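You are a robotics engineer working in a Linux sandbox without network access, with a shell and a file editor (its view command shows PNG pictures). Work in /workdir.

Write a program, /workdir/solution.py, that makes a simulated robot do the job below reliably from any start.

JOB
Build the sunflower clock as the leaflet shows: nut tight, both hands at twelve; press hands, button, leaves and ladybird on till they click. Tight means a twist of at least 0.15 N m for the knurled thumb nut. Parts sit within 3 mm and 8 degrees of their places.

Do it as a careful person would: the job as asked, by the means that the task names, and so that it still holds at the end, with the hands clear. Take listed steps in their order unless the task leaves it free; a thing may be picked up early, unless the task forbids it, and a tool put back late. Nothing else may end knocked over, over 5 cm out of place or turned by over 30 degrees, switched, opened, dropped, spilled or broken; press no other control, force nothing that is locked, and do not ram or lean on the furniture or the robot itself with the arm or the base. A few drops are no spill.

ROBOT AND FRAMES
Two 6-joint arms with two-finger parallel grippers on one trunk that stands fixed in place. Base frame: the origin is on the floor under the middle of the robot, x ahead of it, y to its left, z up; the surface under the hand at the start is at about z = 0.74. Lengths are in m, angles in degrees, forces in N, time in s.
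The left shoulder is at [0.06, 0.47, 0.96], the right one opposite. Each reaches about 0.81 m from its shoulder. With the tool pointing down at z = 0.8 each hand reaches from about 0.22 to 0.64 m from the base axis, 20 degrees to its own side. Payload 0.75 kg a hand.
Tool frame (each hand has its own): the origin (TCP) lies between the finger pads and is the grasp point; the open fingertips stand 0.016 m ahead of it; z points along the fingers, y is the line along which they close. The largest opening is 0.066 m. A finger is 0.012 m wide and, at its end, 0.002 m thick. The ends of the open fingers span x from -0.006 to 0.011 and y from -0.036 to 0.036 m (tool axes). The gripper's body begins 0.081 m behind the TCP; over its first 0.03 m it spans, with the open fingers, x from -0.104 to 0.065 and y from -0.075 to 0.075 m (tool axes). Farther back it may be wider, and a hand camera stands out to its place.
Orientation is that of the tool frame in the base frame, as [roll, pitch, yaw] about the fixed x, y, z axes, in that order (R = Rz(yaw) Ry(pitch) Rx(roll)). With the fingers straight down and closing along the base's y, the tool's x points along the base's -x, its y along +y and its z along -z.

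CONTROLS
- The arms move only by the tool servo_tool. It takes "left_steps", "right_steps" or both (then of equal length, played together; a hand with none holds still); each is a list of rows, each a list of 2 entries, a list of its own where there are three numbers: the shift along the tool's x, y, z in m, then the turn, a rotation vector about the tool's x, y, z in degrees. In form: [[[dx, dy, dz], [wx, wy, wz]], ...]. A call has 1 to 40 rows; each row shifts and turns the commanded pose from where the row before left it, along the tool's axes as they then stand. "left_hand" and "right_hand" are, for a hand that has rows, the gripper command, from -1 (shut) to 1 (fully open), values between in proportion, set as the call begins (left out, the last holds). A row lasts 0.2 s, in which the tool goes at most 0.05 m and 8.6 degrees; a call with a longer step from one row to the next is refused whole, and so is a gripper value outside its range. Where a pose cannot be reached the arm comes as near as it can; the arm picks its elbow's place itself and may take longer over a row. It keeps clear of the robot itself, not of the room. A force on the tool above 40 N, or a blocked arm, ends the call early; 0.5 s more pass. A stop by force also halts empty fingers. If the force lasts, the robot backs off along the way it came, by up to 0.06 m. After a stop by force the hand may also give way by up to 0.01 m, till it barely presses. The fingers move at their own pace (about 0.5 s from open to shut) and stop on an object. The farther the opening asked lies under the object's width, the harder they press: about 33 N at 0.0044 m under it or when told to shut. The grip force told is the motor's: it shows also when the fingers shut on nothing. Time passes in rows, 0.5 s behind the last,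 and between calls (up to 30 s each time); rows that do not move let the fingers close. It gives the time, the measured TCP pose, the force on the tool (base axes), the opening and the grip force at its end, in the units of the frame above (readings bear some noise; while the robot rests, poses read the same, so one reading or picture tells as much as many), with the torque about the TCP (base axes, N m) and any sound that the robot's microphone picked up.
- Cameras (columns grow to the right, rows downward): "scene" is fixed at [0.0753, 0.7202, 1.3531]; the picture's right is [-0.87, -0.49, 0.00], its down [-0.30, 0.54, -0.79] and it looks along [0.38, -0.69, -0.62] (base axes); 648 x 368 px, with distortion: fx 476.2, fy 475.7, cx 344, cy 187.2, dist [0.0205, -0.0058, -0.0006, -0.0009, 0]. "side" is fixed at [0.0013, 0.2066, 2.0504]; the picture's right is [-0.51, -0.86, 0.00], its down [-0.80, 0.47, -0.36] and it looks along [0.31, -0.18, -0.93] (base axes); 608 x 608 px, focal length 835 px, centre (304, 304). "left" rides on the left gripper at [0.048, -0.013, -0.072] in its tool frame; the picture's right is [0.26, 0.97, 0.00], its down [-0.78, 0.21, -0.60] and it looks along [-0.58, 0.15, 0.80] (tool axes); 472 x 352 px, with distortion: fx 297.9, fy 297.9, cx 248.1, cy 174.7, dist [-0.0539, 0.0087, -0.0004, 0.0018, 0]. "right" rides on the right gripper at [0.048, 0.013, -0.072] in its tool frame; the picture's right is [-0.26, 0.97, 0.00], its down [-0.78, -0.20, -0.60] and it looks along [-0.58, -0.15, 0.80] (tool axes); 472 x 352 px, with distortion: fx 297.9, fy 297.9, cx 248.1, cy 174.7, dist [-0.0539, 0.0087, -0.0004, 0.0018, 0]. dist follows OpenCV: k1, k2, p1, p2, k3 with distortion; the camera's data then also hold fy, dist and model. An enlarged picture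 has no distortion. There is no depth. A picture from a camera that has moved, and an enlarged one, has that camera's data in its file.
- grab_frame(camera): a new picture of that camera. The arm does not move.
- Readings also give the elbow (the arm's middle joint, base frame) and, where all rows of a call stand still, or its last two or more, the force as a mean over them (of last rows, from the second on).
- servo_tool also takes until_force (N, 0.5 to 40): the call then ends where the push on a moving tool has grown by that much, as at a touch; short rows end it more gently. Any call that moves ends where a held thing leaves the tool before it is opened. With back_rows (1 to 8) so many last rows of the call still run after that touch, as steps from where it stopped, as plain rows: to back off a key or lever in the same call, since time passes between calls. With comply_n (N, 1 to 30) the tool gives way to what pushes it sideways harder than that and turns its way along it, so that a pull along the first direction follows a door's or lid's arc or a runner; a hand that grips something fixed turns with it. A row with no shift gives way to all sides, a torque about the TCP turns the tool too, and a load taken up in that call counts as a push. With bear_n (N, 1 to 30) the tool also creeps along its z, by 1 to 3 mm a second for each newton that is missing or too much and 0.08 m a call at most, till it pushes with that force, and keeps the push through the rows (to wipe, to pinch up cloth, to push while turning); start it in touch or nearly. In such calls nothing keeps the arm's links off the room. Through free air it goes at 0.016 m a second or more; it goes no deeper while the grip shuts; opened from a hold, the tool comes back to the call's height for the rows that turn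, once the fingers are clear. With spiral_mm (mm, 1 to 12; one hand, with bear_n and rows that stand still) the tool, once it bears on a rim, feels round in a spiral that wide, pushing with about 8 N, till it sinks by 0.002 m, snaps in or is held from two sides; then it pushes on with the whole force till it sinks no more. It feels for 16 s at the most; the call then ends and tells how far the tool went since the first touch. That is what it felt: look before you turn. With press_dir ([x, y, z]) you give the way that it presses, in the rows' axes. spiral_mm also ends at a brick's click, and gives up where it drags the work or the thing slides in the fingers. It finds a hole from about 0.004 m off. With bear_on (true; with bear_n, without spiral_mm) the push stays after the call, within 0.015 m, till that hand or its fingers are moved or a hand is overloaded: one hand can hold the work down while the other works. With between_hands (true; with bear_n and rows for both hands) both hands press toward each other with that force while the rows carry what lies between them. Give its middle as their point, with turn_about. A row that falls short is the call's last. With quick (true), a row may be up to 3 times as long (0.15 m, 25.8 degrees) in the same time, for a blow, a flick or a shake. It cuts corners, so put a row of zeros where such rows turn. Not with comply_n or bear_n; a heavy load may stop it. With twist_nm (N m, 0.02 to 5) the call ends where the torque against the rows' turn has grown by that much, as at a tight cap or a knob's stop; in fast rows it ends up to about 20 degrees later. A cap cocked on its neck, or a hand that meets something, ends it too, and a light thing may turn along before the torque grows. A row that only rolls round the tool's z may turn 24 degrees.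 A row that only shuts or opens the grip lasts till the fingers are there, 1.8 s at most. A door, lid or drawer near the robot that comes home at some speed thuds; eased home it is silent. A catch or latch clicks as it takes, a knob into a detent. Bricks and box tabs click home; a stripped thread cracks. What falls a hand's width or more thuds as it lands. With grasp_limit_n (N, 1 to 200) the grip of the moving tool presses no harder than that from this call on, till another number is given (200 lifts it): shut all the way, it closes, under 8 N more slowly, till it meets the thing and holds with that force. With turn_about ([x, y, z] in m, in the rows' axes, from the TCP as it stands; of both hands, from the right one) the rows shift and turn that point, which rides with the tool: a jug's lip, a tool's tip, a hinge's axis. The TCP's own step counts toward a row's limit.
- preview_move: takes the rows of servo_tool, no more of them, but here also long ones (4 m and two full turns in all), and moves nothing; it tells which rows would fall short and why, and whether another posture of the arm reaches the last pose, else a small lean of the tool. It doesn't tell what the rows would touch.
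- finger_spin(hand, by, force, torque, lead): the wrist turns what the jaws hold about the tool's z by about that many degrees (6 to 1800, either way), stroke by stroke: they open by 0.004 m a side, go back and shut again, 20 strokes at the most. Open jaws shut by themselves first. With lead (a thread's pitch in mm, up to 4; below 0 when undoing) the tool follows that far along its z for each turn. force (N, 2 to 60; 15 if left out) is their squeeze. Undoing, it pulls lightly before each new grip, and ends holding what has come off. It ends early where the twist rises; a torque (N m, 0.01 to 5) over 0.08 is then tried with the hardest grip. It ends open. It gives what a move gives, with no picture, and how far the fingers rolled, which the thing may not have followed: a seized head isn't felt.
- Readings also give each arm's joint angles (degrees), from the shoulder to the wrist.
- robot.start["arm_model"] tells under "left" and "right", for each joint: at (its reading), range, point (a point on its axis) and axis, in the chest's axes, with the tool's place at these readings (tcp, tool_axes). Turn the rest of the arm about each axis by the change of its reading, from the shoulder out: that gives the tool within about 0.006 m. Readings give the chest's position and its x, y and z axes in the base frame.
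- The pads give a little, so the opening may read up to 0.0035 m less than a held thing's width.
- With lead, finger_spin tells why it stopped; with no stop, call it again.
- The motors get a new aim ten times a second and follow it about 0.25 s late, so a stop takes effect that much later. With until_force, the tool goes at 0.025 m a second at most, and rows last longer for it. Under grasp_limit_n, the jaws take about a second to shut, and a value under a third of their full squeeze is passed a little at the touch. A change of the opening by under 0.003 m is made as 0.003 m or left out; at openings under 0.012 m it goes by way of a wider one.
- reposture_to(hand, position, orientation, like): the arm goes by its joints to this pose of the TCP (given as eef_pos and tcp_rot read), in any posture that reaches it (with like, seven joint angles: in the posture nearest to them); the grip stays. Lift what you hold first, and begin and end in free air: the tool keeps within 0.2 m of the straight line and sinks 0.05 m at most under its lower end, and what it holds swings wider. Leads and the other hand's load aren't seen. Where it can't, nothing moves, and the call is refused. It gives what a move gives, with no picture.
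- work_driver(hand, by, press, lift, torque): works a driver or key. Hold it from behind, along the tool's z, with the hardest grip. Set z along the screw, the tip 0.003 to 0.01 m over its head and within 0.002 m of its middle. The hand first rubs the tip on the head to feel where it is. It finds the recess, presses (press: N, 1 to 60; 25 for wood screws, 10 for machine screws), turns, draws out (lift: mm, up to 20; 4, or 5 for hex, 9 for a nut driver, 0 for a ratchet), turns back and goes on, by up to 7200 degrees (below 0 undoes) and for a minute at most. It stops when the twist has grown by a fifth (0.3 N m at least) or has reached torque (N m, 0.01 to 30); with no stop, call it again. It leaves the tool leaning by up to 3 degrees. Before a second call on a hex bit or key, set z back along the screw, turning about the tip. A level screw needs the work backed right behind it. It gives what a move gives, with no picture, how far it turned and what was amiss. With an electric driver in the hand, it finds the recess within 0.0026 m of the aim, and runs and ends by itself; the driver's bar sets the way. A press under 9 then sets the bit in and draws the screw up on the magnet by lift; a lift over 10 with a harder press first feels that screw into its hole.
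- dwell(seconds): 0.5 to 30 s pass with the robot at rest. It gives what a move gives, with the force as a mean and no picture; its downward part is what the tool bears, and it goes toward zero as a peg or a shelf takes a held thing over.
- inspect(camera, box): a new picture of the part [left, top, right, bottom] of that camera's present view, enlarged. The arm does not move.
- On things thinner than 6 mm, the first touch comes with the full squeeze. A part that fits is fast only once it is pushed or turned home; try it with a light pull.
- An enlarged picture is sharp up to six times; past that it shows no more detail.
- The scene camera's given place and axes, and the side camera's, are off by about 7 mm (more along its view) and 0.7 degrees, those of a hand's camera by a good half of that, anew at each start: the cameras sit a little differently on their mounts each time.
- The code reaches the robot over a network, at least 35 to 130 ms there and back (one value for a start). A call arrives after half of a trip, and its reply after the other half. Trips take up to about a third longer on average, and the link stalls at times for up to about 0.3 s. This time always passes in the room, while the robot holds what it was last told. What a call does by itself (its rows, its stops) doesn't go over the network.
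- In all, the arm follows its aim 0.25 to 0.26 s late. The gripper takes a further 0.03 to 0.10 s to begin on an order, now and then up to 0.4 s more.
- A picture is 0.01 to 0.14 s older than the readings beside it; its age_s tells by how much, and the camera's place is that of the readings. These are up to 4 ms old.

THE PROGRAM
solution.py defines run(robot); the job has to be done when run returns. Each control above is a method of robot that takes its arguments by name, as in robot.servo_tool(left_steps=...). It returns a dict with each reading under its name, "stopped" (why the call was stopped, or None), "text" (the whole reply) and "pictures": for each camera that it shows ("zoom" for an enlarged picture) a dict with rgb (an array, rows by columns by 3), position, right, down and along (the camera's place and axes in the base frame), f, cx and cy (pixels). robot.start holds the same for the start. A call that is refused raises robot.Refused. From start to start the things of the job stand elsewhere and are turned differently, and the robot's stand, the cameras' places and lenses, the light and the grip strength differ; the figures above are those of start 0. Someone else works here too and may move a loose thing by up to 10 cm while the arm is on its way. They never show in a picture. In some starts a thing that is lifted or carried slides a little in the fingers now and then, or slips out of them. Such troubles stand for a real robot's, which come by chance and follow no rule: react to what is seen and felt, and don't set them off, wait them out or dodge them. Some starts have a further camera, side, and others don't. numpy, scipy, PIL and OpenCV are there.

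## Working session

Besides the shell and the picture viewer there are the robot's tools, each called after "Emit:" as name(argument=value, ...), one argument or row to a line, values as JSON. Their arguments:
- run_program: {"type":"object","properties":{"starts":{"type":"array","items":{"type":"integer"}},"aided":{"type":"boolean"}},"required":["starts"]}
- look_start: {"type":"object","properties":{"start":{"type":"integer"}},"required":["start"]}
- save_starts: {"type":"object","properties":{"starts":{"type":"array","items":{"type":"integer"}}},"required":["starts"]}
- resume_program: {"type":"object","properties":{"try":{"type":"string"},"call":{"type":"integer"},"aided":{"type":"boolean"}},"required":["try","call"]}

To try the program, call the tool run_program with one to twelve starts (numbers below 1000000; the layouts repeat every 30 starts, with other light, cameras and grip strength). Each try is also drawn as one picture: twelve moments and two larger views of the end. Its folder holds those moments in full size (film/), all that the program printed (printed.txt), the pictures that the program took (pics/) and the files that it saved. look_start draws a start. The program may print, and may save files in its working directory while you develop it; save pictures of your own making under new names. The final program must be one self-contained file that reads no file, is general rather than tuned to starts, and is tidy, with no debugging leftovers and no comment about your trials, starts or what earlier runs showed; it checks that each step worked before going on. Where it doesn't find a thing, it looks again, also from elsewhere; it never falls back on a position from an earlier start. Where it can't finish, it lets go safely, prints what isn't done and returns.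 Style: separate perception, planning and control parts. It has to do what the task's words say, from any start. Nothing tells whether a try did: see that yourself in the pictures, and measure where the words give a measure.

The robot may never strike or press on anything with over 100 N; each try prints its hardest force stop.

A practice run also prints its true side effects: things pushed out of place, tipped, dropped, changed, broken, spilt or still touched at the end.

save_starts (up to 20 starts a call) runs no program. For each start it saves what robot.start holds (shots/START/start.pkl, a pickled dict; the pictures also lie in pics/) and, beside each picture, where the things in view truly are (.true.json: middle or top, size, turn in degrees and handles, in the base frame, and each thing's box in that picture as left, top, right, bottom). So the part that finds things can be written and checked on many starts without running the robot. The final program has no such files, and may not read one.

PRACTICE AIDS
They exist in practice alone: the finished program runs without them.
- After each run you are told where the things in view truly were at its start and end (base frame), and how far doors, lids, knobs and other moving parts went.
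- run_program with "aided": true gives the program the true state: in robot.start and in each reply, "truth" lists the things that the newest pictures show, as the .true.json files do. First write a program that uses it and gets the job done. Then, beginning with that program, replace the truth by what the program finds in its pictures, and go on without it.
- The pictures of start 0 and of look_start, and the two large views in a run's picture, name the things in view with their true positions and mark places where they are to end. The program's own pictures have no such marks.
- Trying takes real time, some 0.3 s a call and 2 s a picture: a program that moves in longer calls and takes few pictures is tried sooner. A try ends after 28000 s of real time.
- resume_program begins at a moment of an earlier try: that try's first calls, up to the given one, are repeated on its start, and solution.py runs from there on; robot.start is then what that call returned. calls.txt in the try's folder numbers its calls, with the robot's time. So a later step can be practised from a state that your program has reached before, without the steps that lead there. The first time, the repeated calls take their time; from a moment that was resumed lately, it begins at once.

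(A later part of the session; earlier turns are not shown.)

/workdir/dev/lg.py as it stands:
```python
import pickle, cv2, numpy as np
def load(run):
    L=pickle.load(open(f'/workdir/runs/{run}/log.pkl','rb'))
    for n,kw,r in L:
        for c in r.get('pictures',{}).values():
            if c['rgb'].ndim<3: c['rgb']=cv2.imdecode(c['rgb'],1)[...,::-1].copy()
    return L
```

```bash
cd /workdir; cat src/50_job.py
```

```text
# =============================================================================
# Control: finding, carrying and setting down
# =============================================================================

class Setback(Exception):
    """A step has not worked; the text says how."""


def require(condition, complaint):
    if not condition:
        raise Setback(complaint)


class Handler:
    """Finds the parts, and moves them about on the table."""
    REST = (0.30, 0.50, 1.05)
    VIEWPOINTS = ([(0.38, 0.12), (0.22, 0.10), (0.22, 0.30), (0.40, 0.28)],
                  [(0.30, 0.20), (0.42, 0.05), (0.30, 0.02), (0.20, 0.02), (0.30, 0.38)])
    SOFT_GRIP = 14

    def __init__(self, robot):
        self.arms = [Arm(robot, side) for side in ('left', 'right')]
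        self.scene = Scene(self.arms)
        self.planner = None
        self.origins = {}

    def other(self, arm):
        return self.arms[arm is self.arms[0]]

    def calibrate(self, arm):
        for gap, slack in ((FULL_OPENING, 4), (25 * MM, 1)):
            arm.set_gap(gap)
            self.scene.calibrate(arm, slack)

    def survey(self):
        """Looks for all loose parts afresh, and again from elsewhere while one is in doubt."""
        scene, views = self.scene, []
        sought = [part for part in scene.parts.values() if part.loose]
        for arm in self.arms:
            self.rest(arm)
            arm.set_gap(FULL_OPENING)
        for part in sought:
            part.forget()
        for viewpoints in self.VIEWPOINTS:
            for arm in self.arms:
                for x, y in viewpoints:
                    arm.glide(Planner.viewpoint(arm, x, y, 1.03))
                    views.append(scene.spot(arm))
                arm.glide(Planner.viewpoint(arm, *self.REST))
            if all(part.certainty > 0.7 for part in sought):
                break
        require(scene.stalk.certainty, 'the stalk is not to be seen')
        scene.map_strangers(views)
        self.planner = self.planner or Planner(scene)

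    def travel(self, arm, goal, load=None):
        arm.follow(self.planner.way(arm, goal, load))
        require(not arm.reply['stopped'] and norm(arm.pose[:3, 3] - goal[:3, 3]) < 0.03, 'a move has ended early')

    def rest(self, arm):
        goal = Planner.viewpoint(arm, *self.REST)
        if self.planner is None:
            arm.glide(goal)
        elif norm(arm.pose[:3, 3] - goal[:3, 3]) > 0.05:
            self.travel(arm, goal)

    def take(self, part, move, force=None):
        """Closes the fingers on a resting part."""
        arm, name = move.arm, part.kind.name
        self.rest(self.other(arm))
        self.travel(arm, shifted(part.pose @ move.hold, 0.07 * UP))
        arm.set_gap(opening_for(move.pinch))
        require(self.scene.sight(arm, part, 15 * MM), f'the {name} is not where it was')
        for height, doubt in ((22 * MM, 4 * MM), (4 * MM, 3 * MM)):
            arm.glide(shifted(part.pose @ move.hold, height * UP))
            require(any(self.scene.sight(arm, part, k * doubt) for k in (1, 3)), f'the {name} is lost from sight')
        for _ in range(4):
            arm.glide(part.pose @ move.hold, 0.05)
            self.scene.sight(arm, part, 2 * MM)
            error = apply(inverse(part.pose @ move.hold) @ arm.pose, FINGERTIPS) - FINGERTIPS
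            if norm(error / [1.2, 1.5, 1.2]) < MM:
                break
        arm.grip(force or (self.SOFT_GRIP if move.pinch.width > 45 else 200))
        require(-6 < arm.gap / MM - move.pinch.width < 3, f'the fingers have missed the {name}')
        self.scene.sight(arm, part, 3 * MM)
        self.origins[part] = replace(move, goal=part.pose)
        part.frame.attach(arm.tool)

    def holds(self, arm, part):
        return arm.gap / MM > 0.6 * self.origins[part].pinch.width

    def check_hold(self, arm, part):
        """Measures the part in the fingers, where it may have slid."""
        require(self.holds(arm, part), f'the {part.kind.name} has slipped out')
        require(any(self.scene.sight_held(arm, part, doubt * MM) for doubt in (2, 6)), f'the {part.kind.name} has slid')

    def pick(self, part, move):
        self.take(part, move)
        move.arm.glide(shifted(move.arm.pose, 0.03 * UP))
        self.check_hold(move.arm, part)

    def set_down(self, part, move):
        arm = move.arm
        arm.glide(shifted(move.goal @ inverse(part.frame.local), -0.004 * UP), free=False)
        arm.set_gap(opening_for(move.pinch))
        part.lay_flat()
        arm.glide(shifted(arm.pose, 0.05 * UP))

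    def shift(self, part, move):
        require(move, f'there is no way to move the {part.kind.name}')
        self.pick(part, move)
        self.travel(move.arm, shifted(move.goal @ inverse(part.frame.local), 0.02 * UP), part)
        self.check_hold(move.arm, part)
        self.set_down(part, move)
        require(self.scene.sight(move.arm, part, 6 * MM), f'the {part.kind.name} does not lie where it was put')

    def relay(self, part):
        """Moves the part to a place from which it can be built in, or nearer to that."""
        move = self.planner.parking(part, may_displace=part.radius > 0.05)
        require(move, f'there is no place for the {part.kind.name}')
        covered = footprint(part.kind, move.goal)
        for other in self.planner.waiting():
            if other is not part and self.planner.gap(other, covered) < 5 * MM:
                self.shift(other, self.planner.parking(other, [covered]))
        self.shift(part, move)

    def make_room(self, margin):
        for part in self.planner.waiting():
            if self.planner.gap(part, clock_footprint(self.planner.site, part.kind)) < margin:
                self.relay(part)

    def place_stalk(self):
        """Sees to it that the stalk lies where both hands can work on it, with room for the clock."""
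        planner, stalk = self.planner, self.scene.stalk
        for _ in range(4):
            if planner.stalk_is_handy():
                break
            planner.choose_site()
            self.make_room(planner.CLOCK_MARGIN)
            move = planner.transfer(stalk, [planner.site], (0, 15, 25, 33))
            if move and move.cost < 14:
                self.shift(stalk, move)
            else:
                self.relay(stalk)
        require(planner.stalk_is_handy(), 'the stalk lies out of reach')
        planner.site = stalk.pose
        self.make_room(planner.CLOCK_MARGIN / 2)

    def let_go(self, arm):
        """Frees the hand: a part that is on its post stays there, any other goes back to where it lay."""
        for part in self.scene.riding(arm.tool):
            origin = self.origins[part]
            if is_on_post(part, self.scene.stalk):
                part.frame.attach(self.scene.stalk.frame)
            elif not self.holds(arm, part):
                part.forget()
            elif norm(part.pose[:3, 3] - origin.goal[:3, 3]) < 0.01:
                part.lay_flat()
            else:
                arm.follow(self.planner.way(arm, shifted(origin.goal @ inverse(part.frame.local), 0.02 * UP), part))
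                self.set_down(part, origin)
        arm.set_gap(min(arm.gap + 10 * MM, FULL_OPENING))
        arm.glide(shifted(arm.pose, UP * max(TABLE_Z + 0.14 - arm.pose[2, 3], 0)))


# =============================================================================
# Control: putting a part on its post
# =============================================================================

def is_on_post(part, stalk):
    if part is stalk:
        return False
    place = apply(inverse(stalk.pose), part.pose[:3, 3]) / MM
    gate, tolerance = part.kind.gates[0]
    return norm(place[:2] - part.kind.seat[:2]) < 2 * tolerance + 2 and place[2] < gate - 1


class Fitting:
    """One hand brings a part to its seat on the stalk while the other looks on from the side."""
    PRESSES = (20, 26, 30)

    def __init__(self, handler, part, move):
        self.handler, self.scene, self.stalk = handler, handler.scene, handler.scene.stalk
        self.part, self.move = part, move
        self.arm, self.observer = move.arm, handler.other(move.arm)
        self.seat = inverse(self.stalk.pose) @ move.goal

    def offset(self):
        """Where the part is from its seat."""
        return step_between(self.stalk.pose @ self.seat, self.part.pose)

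    def height(self):
        return self.seat[2, 3] + self.offset()[2]

    def hover(self, height):
        """The tool's pose that has the part over its seat, at that height on the stalk."""
        return self.stalk.pose @ shifted(self.seat, (height - self.seat[2, 3]) * UP) @ inverse(self.part.frame.local)

    def find_clock(self, arm):
        return any(self.scene.sight_clock(arm, doubt * MM) for doubt in (12, 30))

    def post_observer(self):
        handler, target = self.handler, apply(self.stalk.pose, self.seat[:3, 3] + 0.015 * UP)
        self.observer.set_gap(FULL_OPENING)
        busy = [self.arm.pose, self.hover(self.seat[2, 3])]
        handler.travel(self.observer, handler.planner.lookout(self.observer, target, busy))
        self.find_clock(self.observer)

    def look(self):
        """Measures the part against the clock; a hand that has lost the clock from sight looks for it again."""
        for slack in (floating(0.3, 0.5), floating(2, 4)):
            witnesses = self.scene.watch(self.arm, self.observer, self.part, slack)
            if len(witnesses) == 2:
                return
            for arm in {self.arm, self.observer}.difference(witnesses):
                self.find_clock(arm)
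        require(witnesses, f'the {self.part.kind.name} is lost from sight')

    def run(self):
        part, kind, arm = self.part, self.part.kind, self.arm
        if is_on_post(part, self.stalk):
            self.handler.take(part, self.move)
        else:
            self.handler.pick(part, self.move)
            self.handler.travel(arm, self.hover((kind.gates[0][0] + 18) * MM), part)
            self.handler.check_hold(arm, part)
            require(self.find_clock(arm), 'the stalk is not where it was')
        self.post_observer()
        self.look()
        clicks = arm.clicks
        for gate, tolerance in kind.gates:
            self.pass_gate(gate * MM, tolerance * MM)
        if kind is not NUT:
            self.lower()
        for force in self.PRESSES:
            if kind.clicks and not part.clicked and arm.clicks == clicks:
                arm.press(force)
                self.look()
        part.clicked |= arm.clicks > clicks
        self.release()

    def pass_gate(self, gate, tolerance):
        """Takes the part down past a tip or a shoulder of the post."""
        for _ in range(8):
            if self.height() < gate - 1.2 * MM:
                return
            self.aim(gate, tolerance)
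            self.arm.dip(self.part.pose[:3, 3], self.height() - gate + 3.5 * MM, free=False)
            self.look()
            require(self.handler.holds(self.arm, self.part), f'the {self.part.kind.name} has slipped out')
            if self.height() >= gate - 1.2 * MM:
                self.arm.dip(self.part.pose[:3, 3], -3.5 * MM, free=False)
                self.look()
        raise Setback(f'the {self.part.kind.name} does not go on')

    def aim(self, gate, tolerance):
        """Brings the hole just above the gate, to where a dip of the arm takes it through."""
        arm = self.arm
        for _ in range(8):
            hole, above = self.part.pose[:3, 3], self.height() - gate
            way = arm.dip_way(hole)
            miss = hole + above * way - apply(self.stalk.pose, np.r_[self.seat[:2, 3], gate])
            askew = np.abs(self.offset()[3:]).max() > 2.5 * DEG
            if above < -1.2 * MM:
                return
            if not 0.8 * MM < above < 6 * MM or norm(miss) > 3 * MM or askew:
                arm.glide(shifted(self.hover(gate), -(3 if above < 12 * MM else 5) * MM * way), 0.2)
            elif norm(miss) > 0.7 * tolerance:
                arm.trim(hole, -miss, 0.5 * tolerance)
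            else:
                return
            self.look()

    def lower(self):
        for height in (2 * MM, -2 * MM):
            if self.offset()[2] > height + 2 * MM:
                self.arm.glide(self.hover(self.seat[2, 3] + height), 0.3, free=False)
                self.look()

    def release(self):
        """Lets go, and measures where the part has come to rest."""
        arm, part = self.arm, self.part
        arm.set_gap((self.move.pinch.width + 8) * MM)
        part.frame.attach(self.stalk.frame)
        arm.glide(shifted(arm.pose, 0.03 * UP))
        rest = shifted(self.seat, (NUT_TRAVEL if part.kind is NUT else 0) * UP)
        for guess in (part.frame.local, rest):
            part.frame.local = guess
            if self.scene.watch(arm, self.observer, part, floating(2, 2)):
                return
        part.forget()
        raise Setback(f'the {part.kind.name} is not on its post')


def is_seated(part, stalk, above=0.0):
    """Whether the part rests on the stalk as the leaflet shows, at most that far above its seat."""
    if part.frame.parent is not stalk.frame:
        return False
    offset = step_between(part.kind.seat_pose(), part.frame.local)
    turned_by = wrap(yaw_of(part.frame.local), part.kind.period * DEG) if part.kind.period else 0
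    return (norm(offset[:2]) < 2.2 * MM and offset[2] < above + 1.8 * MM and abs(turned_by) < 5 * DEG
            and tilt_of(part.frame.local) < (3.5 if part.radius > 0.025 else 7) * DEG)


# =============================================================================
# Control: running the nut down
# =============================================================================

class Tightening:
    """One hand holds the stalk by its stem, and the other turns the nut, stroke by stroke."""
    STROKES = 24
    SWING = 135 * DEG
    RUNNING_TWIST, FINAL_TWIST = 0.08, 0.25

    def __init__(self, handler):
        self.handler, self.scene = handler, handler.scene
        self.stalk, self.nut = self.scene.stalk, self.scene.parts[NUT]
        stem = apply(self.stalk.pose, np.array([STEM_END.x, STEM_END.y, 0]) * MM)
        self.holder, self.turner = sorted(handler.arms, key=lambda arm: norm(arm.kinematics.shoulder - stem))

    def look(self):
        slack = [0.3, 0.3, 1, 0.5, 0.5, 5]
        for _ in range(2):
            if self.scene.watch(self.turner, self.holder, self.nut, slack):
                return
            for arm in self.handler.arms:
                self.scene.sight_clock(arm, 12 * MM)
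        raise Setback('the thumb nut is lost from sight')

    def gap(self):
        """How far the nut is from the disc."""
        return self.nut.frame.local[2, 3] - NUT.seat[2] * MM

    def round_nut(self, yaw):
        """The tool's pose that has the nut between the fingertips and on the wrist's axis."""
        hold = hold_of(Pinch(3, 0, max(3 - self.gap() / MM, 1.5), 0, 26), 0)
        return flat_pose(*self.nut.pose[:3, 3], yaw) @ hold

    def centre(self):
        turner = self.turner
        for _ in range(5):
            self.look()
            goal = self.round_nut(yaw_of(turner.pose @ HANGING))
            if norm(step_between(goal, turner.pose)[:3] / [1.1, 1.5, 1.2]) < MM:
                return
            turner.glide(goal, 0.2)

    def stroke(self, grip, twist, pace):
        """Turns the nut as far as the wrist goes; returns whether the twist has stopped it."""
        turner = self.turner
        self.centre()
        turner.grip(grip)
        require(turner.gap > 20 * MM, 'the fingers have missed the thumb nut')
        turner.roll_to(self.SWING, pace, twist_nm=twist)
        stopped = turner.reply['stopped']
        turner.set_gap(40 * MM)
        return stopped

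    def run(self):
        handler, holder, turner = self.handler, self.holder, self.turner
        handler.take(self.stalk, Move(0, holder, STEM_END, hold_of(STEM_END, 42)), handler.SOFT_GRIP)
        facing = bearing_of(turner.kinematics.shoulder - self.nut.pose[:3, 3])
        handler.travel(turner, shifted(self.round_nut(facing), 0.06 * UP))
        turner.set_gap(40 * MM)
        require(self.scene.sight_clock(turner, 12 * MM), 'the stalk is not where it was')
        turner.glide(shifted(self.round_nut(facing), 0.015 * UP))
        for _ in range(self.STROKES):
            turner.roll_to(-self.SWING)
            if self.gap() > 0.7 * MM:
                self.stroke(handler.SOFT_GRIP, self.RUNNING_TWIST, 1.0)
            elif self.stroke(200, self.FINAL_TWIST, 0.4):
                break
            self.look()
        else:
            raise Setback('the thumb nut does not get tight')
        for arm in (turner, holder):
            handler.let_go(arm)


# =============================================================================
# Control: the job
# =============================================================================

class Job:
    SETBACKS = 10

    def __init__(self, robot):
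        self.robot = robot
        self.handler = Handler(robot)
        self.scene = self.handler.scene
        self.tight = self.surveyed = False

    def is_on(self, kind):
        part = self.scene.parts[kind]
        return is_seated(part, self.scene.stalk, NUT_TRAVEL if kind is NUT else 0) and (part.clicked or not kind.clicks)

    def undone(self):
        return [kind for kind in STEPS if not self.is_on(kind) or (kind is NUT and not self.tight)]

    def build_in(self, part):
        handler = self.handler
        require(part.certainty, f'the {part.kind.name} is not to be seen')
        for attempt in range(4):
            move = handler.planner.mounting(part)
            if not part.loose or (move and move.cost < 7 + 2 * attempt):
                break
            handler.relay(part)
        require(move, f'the {part.kind.name} lies out of reach')
        Fitting(handler, part, move).run()
        require(self.is_on(part.kind), f'the {part.kind.name} is not home')

    def step(self, kind):
        self.handler.place_stalk()
        if self.is_on(kind):
            Tightening(self.handler).run()
            self.tight = True
        else:
            self.build_in(self.scene.parts[kind])

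    def build(self):
        handler = self.handler
        for _ in range(self.SETBACKS):
            try:
                if not self.surveyed:
                    handler.survey()
                while self.undone():
                    self.step(self.undone()[0])
                for arm in handler.arms:
                    handler.rest(arm)
                return
            except Setback as setback:
                print(f'Looking again: {setback}.')
                self.surveyed = False
                for arm in handler.arms:
                    handler.let_go(arm)
        print('Not done:', ', '.join(kind.name for kind in self.undone()))

    def run(self):
        for arm in self.handler.arms:
            self.handler.calibrate(arm)
        self.build()


def run(robot):
    Job(robot).run()
```

```bash
cd /workdir; cat dev/hook.py dev/x0.py dev/build.sh dev/sum.sh dev/show.sh dev/tr.py dev/ov.py; cat tmp/r1.py
```

```text
# ---- development hook ----
import os, pickle, time, sys, traceback
np.set_printoptions(precision=2, suppress=True, linewidth=220)
class Dev:
    calls = 0; truth = {}; log = None; images = 0; job = None; overlays = True; shots = None
def note(*words):
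    print(f'[{Dev.calls}]', *[f'{w:.2f}' if isinstance(w, float) else w for w in words], file=Dev.log, flush=True)
class Spy:
    def __init__(self, robot):
        self.robot = robot; self.start = robot.start; self.Refused = robot.Refused; self.absorb(robot.start)
    def absorb(self, r):
        for t in r.get('truth') or []: Dev.truth[t['name']] = dict(t, call=Dev.calls)
    def __getattr__(self, name):
        def call(**kw):
            Dev.calls += 1
            r = getattr(self.robot, name)(**kw); self.absorb(r)
            if name == 'inspect' and Dev.shots is not None:
                Dev.shots.append(dict(r['pictures']['zoom'], rgb=cv2.imencode('.png', r['pictures']['zoom']['rgb'])[1]))
            if name not in ('inspect', 'grab_frame'):
                side = kw.get('hand') or ('left' if 'left_steps' in kw else 'right')
                opts = {k: (round(v, 2) if isinstance(v, float) else v) for k, v in kw.items() if 'steps' not in k}
                extra = [l for l in r['text'].split('\n') if not l.startswith(('left_', 'right_', 'clock', 'chest', 'left joints', 'right joints'))]
                note('  .', name[:6], side[0], len(kw.get(side + '_steps', [])), opts or '', 't', r.get('clock'), 'F', r.get(side + '_contact_force'),
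                     r.get(side + '_mean force', ''), 'M', r.get(side + '_moment'), 'gap', r.get(side + '_finger_gap') * 1e3, 'STOP ' + r['stopped'] if r['stopped'] else '', ' | '.join(extra))
            return r
        return call
def _picture(fit, label):
    return np.hstack([draw(v, fit.outlines, 1, f'{Dev.calls} {label} ' + ' '.join(f'{fit.support(g, v)[0]:.2f}' for g in fit.groups)) for v in fit.views])
def _overlay(fit, label):
    Dev.images += 1
    if Dev.overlays: cv2.imwrite(f'ov/{Dev.calls:04d}_{Dev.images:04d}_{label}.jpg', _picture(fit, label), [1, 88])
_keep = Fit.keep
def _spy_keep(self, *a, **k):
    names = '+'.join(g[0].kind.name.split()[0] if hasattr(g[0], 'kind') else 'f' for g in self.groups)
    label = sys._getframe(1).f_code.co_name + '_' + names
    _overlay(self, label); shares = ' '.join(f'{self.support(g, v)[0]:.2f}' for v in self.views for g in self.groups)
    kept = _keep(self, *a, **k)
    note('  ~' if kept else '  ? FAILED', label, shares, 'tries', getattr(self, 'rounds', 0))
    return kept
Fit.keep = _spy_keep
_refine = Fit.refine
def _spy_refine(self, *a):
    self.rounds = getattr(self, 'rounds', 0) + 1
    return _refine(self, *a)
Fit.refine = _spy_refine
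def _traced(cls, name):
    f = getattr(cls, name)
    def g(self, *a, **k):
        words = [x.kind.name if isinstance(x, Part) else x.name if isinstance(x, Kind) else x.side if isinstance(x, Arm) else
                 f'{x.arm.side} tilt {np.arccos(-x.hold[2, 2]) / DEG:.0f} cost {x.cost:.1f}' if isinstance(x, Move) else '' for x in a]
        note('>>', name, *words)
        try: return f(self, *a, **k)
        except Setback as e:
            if not hasattr(e, 'told'): note('!! setback', name, e); e.told = True
            raise
    setattr(cls, name, g)
_follow = Arm.follow; MOVES = []
def _spy_follow(self, path, pace=1.0, free=True, **o):
    b, c = self.joints.copy(), self.command.copy(); ran = _follow(self, path, pace, free, **o)
    MOVES.append(dict(call=Dev.calls, side=self.side, before=b, c0=c, path=np.array(path), command=self.command.copy(), after=self.joints.copy(), free=free, ran=ran, pace=pace, lead=self.lead.copy(), offsets=self.offsets.copy()))
    return ran
Arm.follow = _spy_follow
def compare(job, kinds=None):
    for name, t in Dev.truth.items():
        if name in KINDS and (kinds is None or KINDS[name] in kinds):
            p = job.scene.parts.get(KINDS[name])
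            if p is None: note('   missing', name); continue
            d = step_between(truth_pose(t), p.pose) / U; per = p.kind.period
            note('   ', name, f'cert {p.certainty:.2f}', (p.pose[:3, 3] - truth_pose(t)[:3, 3]) / MM, f'{wrap(d[5], per) if per else 0:.1f}', 'at', t['call'], t['centre'], t['foot_top_z'], 'tilt', t['tilt'])
import io
def dumps(thing):
    solids = {id(k.solids): i for i, k in enumerate(KIT)}
    class P(pickle.Pickler):
        def persistent_id(self, o):
            if isinstance(o, Kind): return ('kind', KIT.index(o))
            if isinstance(o, list) and id(o) in solids: return ('solids', solids[id(o)])
            if isinstance(o, Spy) or type(o).__name__ == 'Replay': return ('robot', 0)
            if isinstance(o, dict) and 'clock' in o and 'text' in o: return ('reply', repr({k: v for k, v in o.items() if k in ('stopped', 'text')}))
            if isinstance(o, type) and globals().get(o.__name__) is o and o.__module__ == Job.__module__: return ('class', o.__name__)
        def reducer_override(self, o):
            if type(o).__module__ == Job.__module__ and not isinstance(o, type) and not callable(o): return (object.__new__, (type(o),), o.__dict__)
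            return NotImplemented
    f = io.BytesIO(); P(f).dump(thing); return f.getvalue()
def loads(data, robot):
    class Q(pickle.Unpickler):
        def persistent_load(self, k):
            return {'kind': lambda: KIT[k[1]], 'solids': lambda: KIT[k[1]].solids, 'robot': lambda: robot, 'reply': lambda: eval(k[1]), 'class': lambda: globals()[k[1]]}[k[0]]()
    return Q(io.BytesIO(data)).load()
def checkpoint(job, name):
    open(f'state_{Dev.calls:04d}_{name}.pkl', 'wb').write(dumps(job))
def restore(path, robot):
    Dev.calls = int(os.path.basename(path).split('_')[1])
    return loads(open(path, 'rb').read(), robot)
def _recorded(name):
    f = getattr(Scene, name)
    def g(self, *a, **k):
        if Dev.shots is not None: return f(self, *a, **k)
        state = dumps((self, a, k)); Dev.shots = []; first = Dev.calls + 1
        try: return f(self, *a, **k)
        finally:
            what = next((x.kind.name.split()[0] for x in a if isinstance(x, Part)), '')
            pickle.dump((name, state, Dev.shots, dict(Dev.truth)), open(f'rec/{first:04d}_{name}_{what}.pkl', 'wb')); Dev.shots = None
    setattr(Scene, name, g)
def _after(cls, name, fn):
    f = getattr(cls, name)
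    def g(self, *a, **k):
        try: return f(self, *a, **k)
        finally: fn(self, *a)
    setattr(cls, name, g)
def true_state(job):
    job.robot.grab_frame(camera='scene')
    T = {KINDS[n]: t for n, t in Dev.truth.items() if n in KINDS}
    if STALK not in T: return
    S = truth_pose(T[STALK]); note('   truth stalk', S[:3, 3] / MM, yaw_of(S) / DEG, 'tilt', T[STALK]['tilt'], 'mine', job.scene.stalk.pose[:3, 3] / MM, yaw_of(job.scene.stalk.pose) / DEG)
    for k in STEPS:
        if k in T:
            r = inverse(S) @ truth_pose(T[k]); p = job.scene.parts[k]
            if r[2, 3] > 5 * MM or T[k]['tilt'] > 3 or not p.loose:
                if k is Dev.current or Dev.current is None: note('   truth', k.name, r[:3, 3] / MM, f'{yaw_of(r) / DEG:.1f}', 'tilt', T[k]['tilt'], 'age', Dev.calls - T[k]['call'], 'mine', p.frame.local[:3, 3] / MM, f'{yaw_of(p.frame.local) / DEG:.1f} {tilt_of(p.frame.local) / DEG:.1f}')
def _stepped(job, kind):
    Dev.current = kind
    if Dev.truth: true_state(job)
    if sys.exc_info()[0] is None:
        job.surveyed = True; checkpoint(job, kind.name.split()[0] + ('_tight' if kind is NUT and job.tight else ''))
def _surveyed(h):
    if Dev.truth: h.arms[0].robot.grab_frame(camera='scene')
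    words = []
    for k, p in h.scene.parts.items():
        t = next((t for n, t in Dev.truth.items() if KINDS.get(n) is k), None)
        if p.loose: words.append(f'{k.name[:4]} {p.certainty:.2f}' + (f'/{norm((p.pose - truth_pose(t))[:3, 3]) / MM:.0f}' if t else ''))
    note('   found', *words, 'offsets', *[np.degrees(a.offsets).round(1) for a in h.arms])
def run(robot):
    os.makedirs('ov', exist_ok=True); os.makedirs('rec', exist_ok=True); Dev.log = open('log.txt', 'w'); t0 = time.time()
    for cls, names in ((Handler, 'survey take set_down relay place_stalk let_go'), (Job, 'step'), (Fitting, 'post_observer lower release'), (Tightening, 'stroke')):
        for name in names.split(): _traced(cls, name)
    _after(Job, 'step', _stepped); _after(Handler, 'survey', _surveyed)
    _after(Fitting, 'look', lambda f: note('   at', (f.offset() / U).round(1), f'h {f.height() / MM:.1f}'))
    _after(Fitting, 'pass_gate', lambda f, g, t: note(f'   gate {g / MM:.0f} end'))
    _after(Tightening, 'look', lambda t: note('   nut', (t.nut.frame.local[:3, 3] / MM).round(1), 'tool', (step_between(t.round_nut(yaw_of(t.turner.pose @ HANGING)), t.turner.pose) / U).round(1)))
    _after(Handler, 'check_hold', lambda h, arm, part: note('   hold', (step_between(inverse(h.origins[part].hold), part.frame.local) / U).round(1), f'gap {arm.gap / MM:.1f}'))
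    for name in ('sight', 'sight_clock', 'sight_held', 'spot', 'watch', 'calibrate', 'review'):
        if hasattr(Scene, name): _recorded(name)
    try: experiment(Spy(robot))
    except Exception:
        note(traceback.format_exc()); print(traceback.format_exc()[-150:])
    pickle.dump(MOVES, open('moves.pkl', 'wb'))
    print('calls', Dev.calls, 'real', round(time.time() - t0), 'cpu', round(time.process_time()))
Dev.current = None
def experiment(robot):
    Job.SETBACKS = 4
    job = Job(robot); job.run()
    Dev.current = None
    if Dev.truth: true_state(job)
#!/bin/bash
# usage: dev/build.sh [experiment.py]
cd /workdir
if [ -z "$1" ]; then cat src/*.py > solution.py; else cat src/*.py dev/common.py dev/hook.py "$1" > solution.py; fi
python3 -m py_compile solution.py && wc -l solution.py
#!/bin/bash
# usage: sum.sh run...
for r in "$@"; do echo "== $r"; grep -E '>> step|!!|found|truth|Traceback|Error' /workdir/runs/$r/log.txt | grep -v 'truth stalk' | sed 's/  */ /g; s/ offsets.*//' | cut -c1-${W:-150}; done
#!/bin/bash
# usage: show.sh run from to [a|s]   a = all lines, s = short (no fit lines)
awk -F'[][]' -v a=$2 -v b=$3 '$2>=a && $2<=b' /workdir/runs/$1/log.txt | case "$4" in a) cat;; s) grep -v '  ~ ' | awk '!/  \. / || /STOP|heard|reach|bear_n/';; *) awk '!/  \. / || /STOP|heard|reach|bear_n/';; esac | sed 's/  */ /g; s/\[ /[/g; s/ \]/]/g' | cut -c1-${W:-170}
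# usage: tr.py run kindword from to  -> truth and estimate at each record
exec(open('/workdir/dev/nw.py').read())
run,word,lo,hi=sys.argv[1],sys.argv[2],int(sys.argv[3]),int(sys.argv[4]); last=None
for f in recs(run):
    n=int(os.path.basename(f)[:4])
    if lo<=n<=hi:
        name,scene,a,k,r,truth=record(f); T={KINDS[m]:t for m,t in truth.items() if m in KINDS}
        kind=next(q for q in KIT if word in q.name); t=T[kind]; key=(tuple(t['centre']),t['tilt'],t['yaw'])
        if key!=last or len(sys.argv)>5: print(n,name,'truth',truth_pose(t)[:3,3]/MM,t['yaw'],'tilt',t['tilt'],'at',t['call'],'mine',scene.parts[kind].pose[:3,3]/MM,round(yaw_of(scene.parts[kind].pose)/DEG))
        last=key
import sys,glob,cv2,numpy as np; sys.path.insert(0,'/workdir/dev')
from mont import montage
ims=[]; run=None
for a in sys.argv[1:]:
    if '_' in a: run=a; continue
    lo,hi=(map(int,a.split('-')) if '-' in a else (int(a),int(a)))
    for f in sorted(glob.glob(f'/workdir/runs/{run}/ov/*.jpg')):
        if lo<=int(f.split('/')[-1][:4])<=hi:
            im=cv2.imread(f); ims+=[im[:,k:k+472] for k in range(0,im.shape[1],472)]
montage(ims,4 if len(ims)>3 else len(ims),'/workdir/tmp/a.png',None if len(ims)<=12 else 400); print(len(ims))
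exec(open('/workdir/dev/nw.py').read())
import time
run=None; out=[]
for a in sys.argv[1:]:
    if '_' in a: run=a; continue
    lo,hi=(map(int,a.split('-')) if '-' in a else (int(a),int(a)))
    for f in recs(run):
        n=int(os.path.basename(f)[:4])
        if lo<=n<=hi:
            Dev.calls=n; t=time.time(); r,scene,args=replay(f); print('      t',round(time.time()-t,2))
ims=[im[:,k:k+472] for im in OVS for k in range(0,im.shape[1],472)]
montage(ims,4 if len(ims)>3 else len(ims),'/workdir/tmp/a.png',400)
```

```bash
cd /workdir; cat dev/nw.py dev/common.py; cat tmp/g4.py; cat tmp/p1.py; ls runs | tail -8; ls shots | head -40; du -sh runs; df -h . | tail -1
```

```text
import sys,json,pickle,glob; sys.path.insert(0,'/workdir/dev')
from lg import *; from mont import montage
for f in sorted(glob.glob('/workdir/src/*.py')): exec(compile(open(f).read(),f,'exec'))
exec(open('/workdir/dev/common.py').read())
np.set_printoptions(precision=2,suppress=True,linewidth=200)
def layout(s):
    T={}
    for f in glob.glob(f'/workdir/shots/{s%30}/pics/*.true.json'):
        d=json.load(open(f))
        for t in (d if isinstance(d,list) else d.get('things',d)): T[t['name']]=t
    return T
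def undist(c):
    K=np.array([[c['f'],0,c['cx']-0.5],[0,c.get('fy',c['f']),c['cy']-0.5],[0,0,1]]); K2=K.copy(); K2[1,1]=c['f']
    d=dict(c); d['rgb']=cv2.undistort(c['rgb'],K,np.array(c['dist']),None,K2); return d
class Fake:
    def __init__(s,n): s.start=pickle.load(open(f'/workdir/shots/{n}/start.pkl','rb'))
exec(open('/workdir/dev/hook.py').read())
import os
Dev.log=sys.stdout; OVS=[]
def _overlay(fit,label): OVS.append(_picture(fit,label))
class Replay:
    def __init__(s,shots): s.shots=[dict(p,rgb=cv2.imdecode(p['rgb'],1)) for p in shots]; s.k=0
    def inspect(s,**kw): s.k+=1; return {'pictures':{'zoom':s.shots[s.k-1]}}
def record(path):
    name,state,shots,truth=pickle.load(open(path,'rb')); r=Replay(shots); scene,a,k=loads(state,r)
    return name,scene,a,k,r,truth
def replay(path):
    name,scene,a,k,r,truth=record(path); return getattr(scene,name)(*a,**k),scene,a
def recs(run,pat='*'): return sorted(glob.glob(f'/workdir/runs/{run}/rec/{pat}.pkl'))
class Cropper:
    """Answers inspect from one recorded full picture."""
    def __init__(s): s.shot=None
    def inspect(s,camera,box):
        p=dict(s.shot); H,W=p['rgb'].shape[:2]; l,t,r,b=box; z=min(W/(r-l),H/(b-t))
        p['rgb']=cv2.warpAffine(p['rgb'],np.array([[z,0,(0.5-l)*z-0.5],[0,z,(0.5-t)*z-0.5]]),(int((r-l)*z),int((b-t)*z)),flags=cv2.INTER_CUBIC)
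        p.update(f=p['f']*z,cx=(p['cx']-l)*z,cy=(p['cy']-t)*z); return {'pictures':{'zoom':p}}
KINDS={'clock stalk':STALK,'large petal ring':RING,'numbered petal ring':DIAL,'seed disc':DISC,'knurled thumb nut':NUT,'short hour hand':HOUR,'long minute hand':MINUTE,'centre button':BUTTON,'leaf pair':LEAVES,'foam ladybird':LADYBIRD}
OFF={STALK:57.3,HOUR:-16.0,MINUTE:-27.5}
U=np.repeat([MM,DEG],3)
def truth_pose(t):
    return flat_pose(*t['centre'][:2],t['foot_top_z'][0],t['yaw']*DEG)@flat_pose(0,OFF.get(KINDS[t['name']],0)*MM)
def draw(view,outlines,z=1,text=''):
    im=cv2.resize(view.rgb[...,::-1],None,fx=z,fy=z,interpolation=cv2.INTER_CUBIC)
    for o in outlines:
        if o.view is not view: continue
        px=o.projected()[0]; m=o.matches() if o.found is not None else np.zeros(len(px),bool)
        for p,k in zip(px,m): cv2.circle(im,tuple(np.int32(((p+0.5)*z-0.5)*8)),7,(0,255,0) if k else (255,0,255),-1,cv2.LINE_AA,3)
    if text: cv2.putText(im,text,(3,13),0,0.42,(0,0,0),3,cv2.LINE_AA); cv2.putText(im,text,(3,13),0,0.42,(255,255,255),1,cv2.LINE_AA)
    return im
exec(open('/workdir/dev/nw.py').read())
import time
Dev.log=open('/dev/null','w')
for run in sys.argv[1:]:
    scene=None; cr=Cropper(); last=0; t0=time.time()
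    for f in recs(run,'*spot*'):
        n=int(os.path.basename(f)[:4])
        if n>100: break
        name,sc,a,k,r,truth=record(f); T={KINDS[m]:t for m,t in truth.items() if m in KINDS}
        if scene is None:
            scene=sc; scene.sightings=[]
            for arm in scene.arms: arm.robot=cr; arm.reset(np.zeros(6))
        arm=scene.arms[a[0].side=='right']; arm.joints=a[0].joints; arm.reset(arm.bias); cr.shot=r.shots[0]
        scene.spot(arm); scene.adjust()
    print(run,len(scene.sightings),[np.degrees(a.bias).round(1) for a in scene.arms],round(time.time()-t0))
    print('   ',*[f'{k.name[:4]} {p.certainty:.2f}/{norm((p.pose-truth_pose(T[k]))[:3,3])/MM:.1f}' for k,p in scene.parts.items() if k in T])
    print('   ',*[f'{s.arm.side[0]}{s.part.kind.name[:3]}{s.certainty:.2f}' for s in scene.sightings if s.part.radius>0.05])
exec(open('/workdir/dev/nw.py').read())
import time
COL=dict(zip(KIT,[(0,140,0),(0,120,255),(0,220,220),(30,60,110),(150,150,150),(0,0,255),(255,0,0),(0,160,200),(100,220,100),(80,0,180)]))
ims=[]
for s in map(int,sys.argv[1:]) if sys.argv[1:] else range(30):
    t0=time.time(); job=Job(Fake(s)); h=job.handler; sc=h.scene; T=layout(s)
    for n,t in T.items():
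        if n in KINDS: p=sc.parts[KINDS[n]]; p.frame.local=truth_pose(t); p.certainty=1
    sc.strangers=np.vstack([np.zeros((0,2))]+[circle(t['size'][0]/2,16)+t['centre'][:2] for n,t in T.items() if n not in KINDS and n!='leaflet'])
    pl=h.planner=Planner(sc); log=[]
    im=np.full((240,380,3),255,np.uint8)
    def px(p): p=np.atleast_2d(p); return np.int32(np.c_[(0.6-p[:,1])*380,(0.76-p[:,0])*380])
    def show(p,fill):
        for so in p.solids:
            l=so.loops[0] if isinstance(so,Prism) else circle(so.profile[0,0])+so.centre[:2]
            q=[px(apply(p.pose,np.c_[l,0*l[:,0]]))]
            cv2.fillPoly(im,q,COL[p.kind]) if fill else cv2.polylines(im,q,True,COL[p.kind])
    for p in sc.parts.values(): show(p,False)
    def shift(p,m):
        require(m,'no move '+p.kind.name)
        t=np.arccos(-m.hold[2,2])/DEG; log.append(f'{p.kind.name.split()[0][:4]}:{m.arm.side[0]}{t:.0f}/{m.cost:.0f}'); cv2.line(im,tuple(px(p.pose[:3,3])[0]),tuple(px(m.goal[:3,3])[0]),(0,0,0)); p.frame.local=m.goal
    h.shift=shift
    def fit(f):
        p,m=f.part,f.move; show(p,True)
        if m.cost>4: log.append(f'[{p.kind.name[:4]} {m.cost:.0f}]')
        p.frame.local=m.goal; p.frame.attach(sc.stalk.frame); p.clicked=True
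    Fitting.run=fit
    def tight(t):
        c=pl.cost(t.holder,sc.stalk.pose@hold_of(STEM_END,42),opening_for(STEM_END),pl.obstacles(sc.stalk))
        if c>2: log.append(f'[hold {c:.0f}]')
    Tightening.run=tight
    try:
        while job.undone(): job.step(job.undone()[0])
    except Setback as e: log.append('!! '+str(e))
    show(sc.stalk,True); cv2.putText(im,str(s),(4,16),0,0.5,(0,0,0)); cv2.rectangle(im,(0,0),(379,239),(0,0,0)); ims.append(im)
    print(s,pl.site[:2,3],round(yaw_of(pl.site)/DEG-90)%360,' '.join(log),f'{time.time()-t0:.0f}s',flush=True)
montage(ims,5,'tmp/a.png')
019_start3
020_start0
021_start3
022_start3
023_start0
023_start1
023_start15
023_start5
0
1
10
11
12
13
14
15
16
17
18
19
2
20
21
22
23
24
25
26
27
28
29
3
30
31
32
33
34
35
36
37
38
39
4
5
6
7
8
9
2.7G	runs
/dev/vda        252G  4.3G   77G   6% /
```

```bash
cd /workdir; W=170 dev/sum.sh 023_start0 023_start5 023_start15; grep -n "STOP" runs/023_start15/log.txt | cut -c1-220 | head -20
```

```text
== 023_start0
[62] found stal 0.92/7 larg 0.94/19 numb 0.92/3 seed 0.90/6 thum 0.82/1 hour 0.92/16 minu 0.92/10 butt 0.96/13 leav 0.88/12 lady 1.00/10
[62] >> step large petal ring
[231] truth large petal ring [-0.12 -0.41 22. ] 0.0 tilt 0 age 0 mine [ 0.23 -0.26 22.02] 0.6 0.2
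[231] >> step numbered petal ring
[286] truth numbered petal ring [ 0.05 0.57 33. ] -1.0 tilt 0 age 0 mine [-0.04 0.06 32.63] -0.5 0.2
[286] >> step seed disc
[343] truth seed disc [-0.12 -0.41 44. ] 156.0 tilt 0 age 0 mine [-0.43 -0.55 43.95] -104.5 0.4
[343] >> step thumb nut
[459] truth thumb nut [-0.96 0.56 61. ] -165.0 tilt 0 age 0 mine [ 0.13 -1.03 61.22] 15.4 0.6
[459] >> step thumb nut
[675] truth thumb nut [ 0.03 0.41 56. ] 132.0 tilt 0 age 0 mine [-0.15 0.06 54.6 ] 21.9 1.2
[675] >> step hour hand
[881] truth hour hand [ 0.1 -0.13 69. ] 0.0 tilt 0 age 0 mine [ 0.06 0.16 68.38] -0.2 0.1
[881] >> step minute hand
[1089] !! setback step the minute hand is not home
[1090] truth minute hand [-0.13 -0.59 79. ] 0.0 tilt 0 age 0 mine [-0.77 4.14 75.82] -0.2 1.4
[1136] found stal 0.82/13 butt 1.00/5 leav 0.86/3 lady 1.00/4
[1136] >> step minute hand
[1191] !! setback step the minute hand is not home
[1192] truth minute hand [ 0.95 0.4 77. ] -1.0 tilt 4 age 0 mine [-0.13 -0.51 80.27] -0.5 4.0
[1240] found stal 0.82/12 butt 0.98/11 leav 0.86/12 lady 1.00/13
[1240] >> step minute hand
[1265] !! setback step the minute hand is not home
[1266] truth minute hand [-0.65 -0.42 77. ] 0.0 tilt 4 age 0 mine [-0.33 -0.42 80.27] 0.0 4.3
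[1310] found stal 0.91/13 butt 0.96/13 leav 0.88/13 lady 0.98/14
[1310] >> step minute hand
[1339] !! setback step the minute hand is not home
[1340] truth minute hand [ 0.34 -0.42 77. ] -1.0 tilt 4 age 0 mine [-0.17 -0.62 80.23] -0.5 4.3
[1345] truth large petal ring [-0.11 -0.98 22. ] 0.0 tilt 0 age 0 mine [ 0.24 -0.53 21.73] 0.4 0.1
[1345] truth numbered petal ring [-0.01 0.01 33. ] -1.0 tilt 0 age 0 mine [-0.05 0.13 32.59] -0.6 0.1
[1345] truth seed disc [-0.01 0.01 44. ] 155.0 tilt 0 age 0 mine [ 0.17 0.2 43.17] -104.3 0.6
[1345] truth thumb nut [-0.01 0.01 56. ] 132.0 tilt 0 age 0 mine [-0.19 0.79 55.61] 22.1 1.4
[1345] truth hour hand [ 0.39 0.03 69. ] -1.0 tilt 0 age 0 mine [-0.03 -0.16 68.69] -0.2 0.5
[1345] truth minute hand [ 0.34 -0.42 77. ] -1.0 tilt 4 age 0 mine [-0.17 -0.62 80.23] -0.5 4.3
== 023_start5
[75] found stal 0.89/5 larg 0.94/7 numb 0.91/10 seed 0.89/16 thum 0.73/1 hour 0.98/11 minu 0.97/9 butt 1.00/5 leav 0.88/8 lady 1.00/3
[75] >> step large petal ring
[183] truth large petal ring [-0.04 0.42 22. ] 0.0 tilt 0 age 0 mine [ 0.38 -0.4 22.73] -0.1 0.9
[183] >> step numbered petal ring
[306] truth numbered petal ring [-0.25 -0.29 33. ] -1.0 tilt 0 age 0 mine [-0.24 -0.47 32.46] -1.2 0.3
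[306] >> step seed disc
[439] truth seed disc [-0.04 0.42 44. ] 14.0 tilt 0 age 0 mine [-0.07 0.15 43.77] 135.6 0.0
[439] >> step thumb nut
[507] truth thumb nut [-1.01 0.67 61. ] 135.0 tilt 0 age 0 mine [ 0.05 -0.05 60.93] 119.5 0.5
[507] >> step thumb nut
[719] truth thumb nut [-0.11 -0.23 56. ] 158.0 tilt 0 age 0 mine [-0.05 0.07 50.68] 121.0 0.8
[719] >> step hour hand
[737] !! setback take the fingers have missed the button
[847] found stal 0.50/3 hour 1.00/1 minu 1.00/3 butt 0.90/21 leav 0.85/6 lady 1.00/5
[847] >> step hour hand
[956] truth hour hand [-0.45 -0.03 69. ] 4.0 tilt 0 age 0 mine [-0.02 0.54 68. ] -0.2 0.3
[956] >> step minute hand
[1072] truth minute hand [-0.76 0.1 79. ] 5.0 tilt 0 age 0 mine [-0.33 -1.16 65.53] 0.8 3.0
[1072] >> step button
[1076] !! setback take the button is not where it was
[1161] !! setback survey the stalk is not to be seen
[1162] found stal 0.00/1771 butt 0.98/12 leav 0.87/7 lady 1.00/5
[1244] !! setback survey the stalk is not to be seen
[1245] found stal 0.00/1771 butt 0.92/11 leav 0.87/7 lady 0.94/5
[1250] truth large petal ring [ 1.07 0.83 22. ] 0.0 tilt 0 age 0 mine [ 0.84 -0.26 22.26] -0.3 0.1
[1250] truth numbered petal ring [ 0.98 -0.17 33. ] 3.0 tilt 0 age 0 mine [-0.02 -0.11 32.13] -0.9 0.2
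[1250] truth seed disc [ 0.98 -0.17 44. ] 21.0 tilt 0 age 0 mine [ 0.22 0.6 39.37] 135.6 0.6
[1250] truth thumb nut [ 0.98 -0.17 56. ] 158.0 tilt 0 age 0 mine [ 0.43 0.46 51. ] 121.0 0.9
[1250] truth hour hand [ 0.23 0.05 69. ] 3.0 tilt 0 age 0 mine [-0.24 0.22 68.32] -0.3 0.5
[1250] truth minute hand [ 0.36 0.73 79. ] 4.0 tilt 0 age 0 mine [-0.33 -1.16 65.53] 0.8 3.0
== 023_start15
[64] found stal 0.92/4 larg 0.95/8 numb 0.92/14 seed 0.93/6 thum 0.74/12 hour 0.94/2 minu 0.96/7 butt 0.96/7 leav 0.85/8 lady 1.00/8
[64] >> step large petal ring
[219] truth large petal ring [-0.09 -0.03 22. ] 1.0 tilt 0 age 0 mine [-0.17 0.18 22.25] -0.0 0.2
[219] >> step numbered petal ring
[345] !! setback lower the numbered petal ring is lost from sight
[346] truth numbered petal ring [-2.02 0.64 23. ] 0.0 tilt 10 age 0 mine [-58.16 -0.28 7.07] 48.0 168.9
[455] found stal 0.65/9 seed 0.93/12 thum 0.74/20 hour 0.92/25 minu 0.96/15 butt 0.93/12 leav 0.87/10 lady 0.94/4
[455] >> step numbered petal ring
[482] truth numbered petal ring [-0.09 -0.03 33. ] 1.0 tilt 0 age 0 mine [ 0.22 -1.71 31.19] 1.1 0.7
[482] >> step seed disc
[545] truth seed disc [ 0.11 0.95 44. ] -9.0 tilt 0 age 0 mine [ 0.12 -0.53 41.96] 75.3 0.8
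[545] >> step thumb nut
[549] !! setback take the thumb nut is not where it was
[666] found stal 0.79/20 thum 0.81/15 hour 0.96/17 minu 0.92/19 butt 0.87/16 leav 0.85/11 lady 0.97/16
[666] >> step thumb nut
[768] truth thumb nut [-0.22 -0.02 61. ] 44.0 tilt 0 age 0 mine [-0.18 -0.67 59.1 ] 134.1 0.1
[768] >> step thumb nut
[965] truth thumb nut [-0.06 0.89 55. ] -148.0 tilt 0 age 0 mine [-0.28 -0.05 54.94] 141.4 1.6
[965] >> step hour hand
[1061] truth hour hand [-1.05 0.25 69. ] -2.0 tilt 0 age 0 mine [-0. -0.06 67.9 ] -1.0 0.3
[1061] >> step minute hand
[1066] !! setback take the minute hand is not where it was
[1155] found stal 0.80/7 minu 0.95/27 butt 0.90/20 leav 0.85/4 lady 0.87/16
[1155] >> step minute hand
[1171] !! setback take the fingers have missed the stalk
[1177] truth large petal ring [-0.22 -0.02 22. ] -2.0 tilt 0 age 0 mine [-0.24 0.34 21.98] -0.0 0.4
[1177] truth numbered petal ring [-0.22 -0.02 33. ] 3.0 tilt 0 age 0 mine [-0.13 -0.38 31.68] 1.4 0.6
[1177] truth seed disc [ 0.47 -1.26 44. ] -10.0 tilt 0 age 0 mine [ 0.06 -0.75 42.52] 75.3 1.1
[1177] truth thumb nut [-0.22 -0.02 55. ] -148.0 tilt 0 age 0 mine [-0.21 0.08 54.55] 140.9 1.4
[1177] truth hour hand [-0.49 -0.49 69. ] -2.0 tilt 0 age 0 mine [-0. -0.06 67.9 ] -1.0 0.3
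846:[959]   . servo_ r 40 {'twist_nm': 0.25} t 997.90 F [1.7, 4.4, 0.8]  M [-0.1, 0.08, 0.04] gap 0.00 STOP stopped in row 37 (right hand): the held thing left the tool; the commanded pose is now the measured one stopped
1016:[1163]   . servo_ l 9  t 1199.20 F [0.5, -1.3, 7.0]  M [-0.06, 0.17, -0.03] gap 46.80 STOP stopped in row 8 (left hand): the force on the tool passed its limit at 40 N (the readings are from after the stop); the com
1022:[1169]   . servo_ l 10  t 1210.20 F [1.8, -2.9, 6.1]  M [0.06, 0.29, 0.0] gap 46.80 STOP stopped in row 10 (left hand): the force on the tool passed its limit at 40 N (the readings are from after the stop); the comm
```

```bash
cd /workdir; for r in 023_start0:600:676 023_start5:660:720 023_start15:900:966; do IFS=: read a b c <<< "$r"; echo == $a; dev/show.sh $a $b $c a | grep -E "twist|grasp|nut \[" | cut -c1-210 | tail -9; done; ls runs/023_start15; tail -30 runs/023_start15/printed.txt | cut -c1-400
```

```text
== 023_start0
[651] nut [-0. 0. 55.2] tool [0.6 -0.6 -1.3 -1.1 -0.3 -0.]
[654] nut [-0.2 0.1 55.] tool [-0.4 -1. -1.8 0.1 0.2 0.]
[657] nut [-0.2 0.1 54.9] tool [-1.4 -2.1 0.1 0.3 -0.3 0.]
[660] nut [-0.2 0.1 54.6] tool [-0.1 -1.8 0.4 0.2 -0.2 -0.]
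[663] nut [-0.2 0.1 54.6] tool [0.1 -1.9 0.1 0.2 -0.2 -0.]
[666] nut [-0.2 0.1 54.6] tool [0.1 -2.2 -0.4 0.2 -0.1 -0.]
[668] . servo_ r 2 {'right_hand': -1.0, 'grasp_limit_n': 200} t 763.70 F [3.9, 5.8, -0.6] [4.09, 6.81, -0.48] M [-0.29, 0.02, 0.03] gap 25.00 
[669] . servo_ r 40 {'twist_nm': 0.25} t 773.50 F [-0.9, -0.3, 1.0] M [0.03, -0.05, -0.11] gap 25.00 STOP stopped in row 26 (right hand): the torque grew by the amount as
[675] truth thumb nut [0.03 0.41 56.] 132.0 tilt 0 age 0 mine [-0.15 0.06 54.6] 21.9 1.2
== 023_start5
[695] nut [-0.2 0.1 51.] tool [1.7 -0.3 3. -0.5 -1.2 0.]
[698] nut [0. 0. 51.] tool [-0.5 1.5 3.9 -0. -0.9 -0.]
[701] nut [0. 0. 51.1] tool [0.6 2. 1.1 0.3 -0.5 -0.]
[704] nut [0. 0.1 51.1] tool [0.9 2.4 0.7 0.4 -0.5 -0.]
[707] nut [-0.1 0.1 50.7] tool [2.1 2.2 -0.2 0.3 -0.4 0.]
[710] nut [-0. 0.1 50.7] tool [1.2 2.5 -0.3 0. -0.2 0.]
[712] . servo_ r 2 {'right_hand': -1.0, 'grasp_limit_n': 200} t 846.50 F [-2.2, -3.8, 1.3] [-1.25, -2.65, 0.61] M [0.07, -0.13, 0.02] gap 25.00 
[713] . servo_ r 40 {'twist_nm': 0.25} t 848.50 F [2.0, 3.2, -0.5] M [-0.06, 0.1, 0.0] gap 0.00 STOP stopped in row 6 (right hand): the held thing left the tool; the comm
[719] truth thumb nut [-0.11 -0.23 56.] 158.0 tilt 0 age 0 mine [-0.05 0.07 50.68] 121.0 0.8
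== 023_start15
[943] nut [-0.2 -0.1 54.7] tool [1.1 -0.4 2.4 0.2 -0.3 0.]
[946] nut [-0.3 -0.1 55.] tool [3.4 -0.5 -0.5 0.1 0.5 0.]
[949] nut [-0.3 -0. 55.] tool [3. -0.8 -1.2 0.2 0.3 -0.]
[952] nut [-0.3 -0. 54.9] tool [3.1 -0.9 -1.1 0.2 0.3 -0.]
[955] nut [-0.3 -0.1 54.9] tool [3.2 -0.8 -0.8 0.2 0.3 0.]
[957] . servo_ r 2 {'right_hand': -1.0, 'grasp_limit_n': 200} t 977.90 F [-2.4, -4.2, 4.6] [-2.3, -3.32, 4.32] M [-0.14, -0.06, -0.01] gap 25.10 
[958] . servo_ r 40 {'twist_nm': 0.25} t 987.30 F [-2.5, -6.5, 3.9] M [0.05, 0.05, 0.15] gap 25.10 
[959] . servo_ r 40 {'twist_nm': 0.25} t 997.90 F [1.7, 4.4, 0.8] M [-0.1, 0.08, 0.04] gap 0.00 STOP stopped in row 37 (right hand): the held thing left the tool; the com
[965] truth thumb nut [-0.06 0.89 55.] -148.0 tilt 0 age 0 mine [-0.28 -0.05 54.94] 141.4 1.6
calls.txt
film
film.png
log.txt
moves.pkl
ov
pics
printed.txt
rec
solution.py
state_0219_large.pkl
state_0482_numbered.pkl
state_0545_seed.pkl
state_0768_thumb.pkl
state_0965_thumb_tight.pkl
state_1061_hour.pkl
Looking again: the numbered petal ring is lost from sight.
Looking again: the thumb nut is not where it was.
Looking again: the minute hand is not where it was.
Looking again: the fingers have missed the stalk.
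Not done: minute hand, button, leaves, ladybird
calls 1177 real 1759 cpu 251
```

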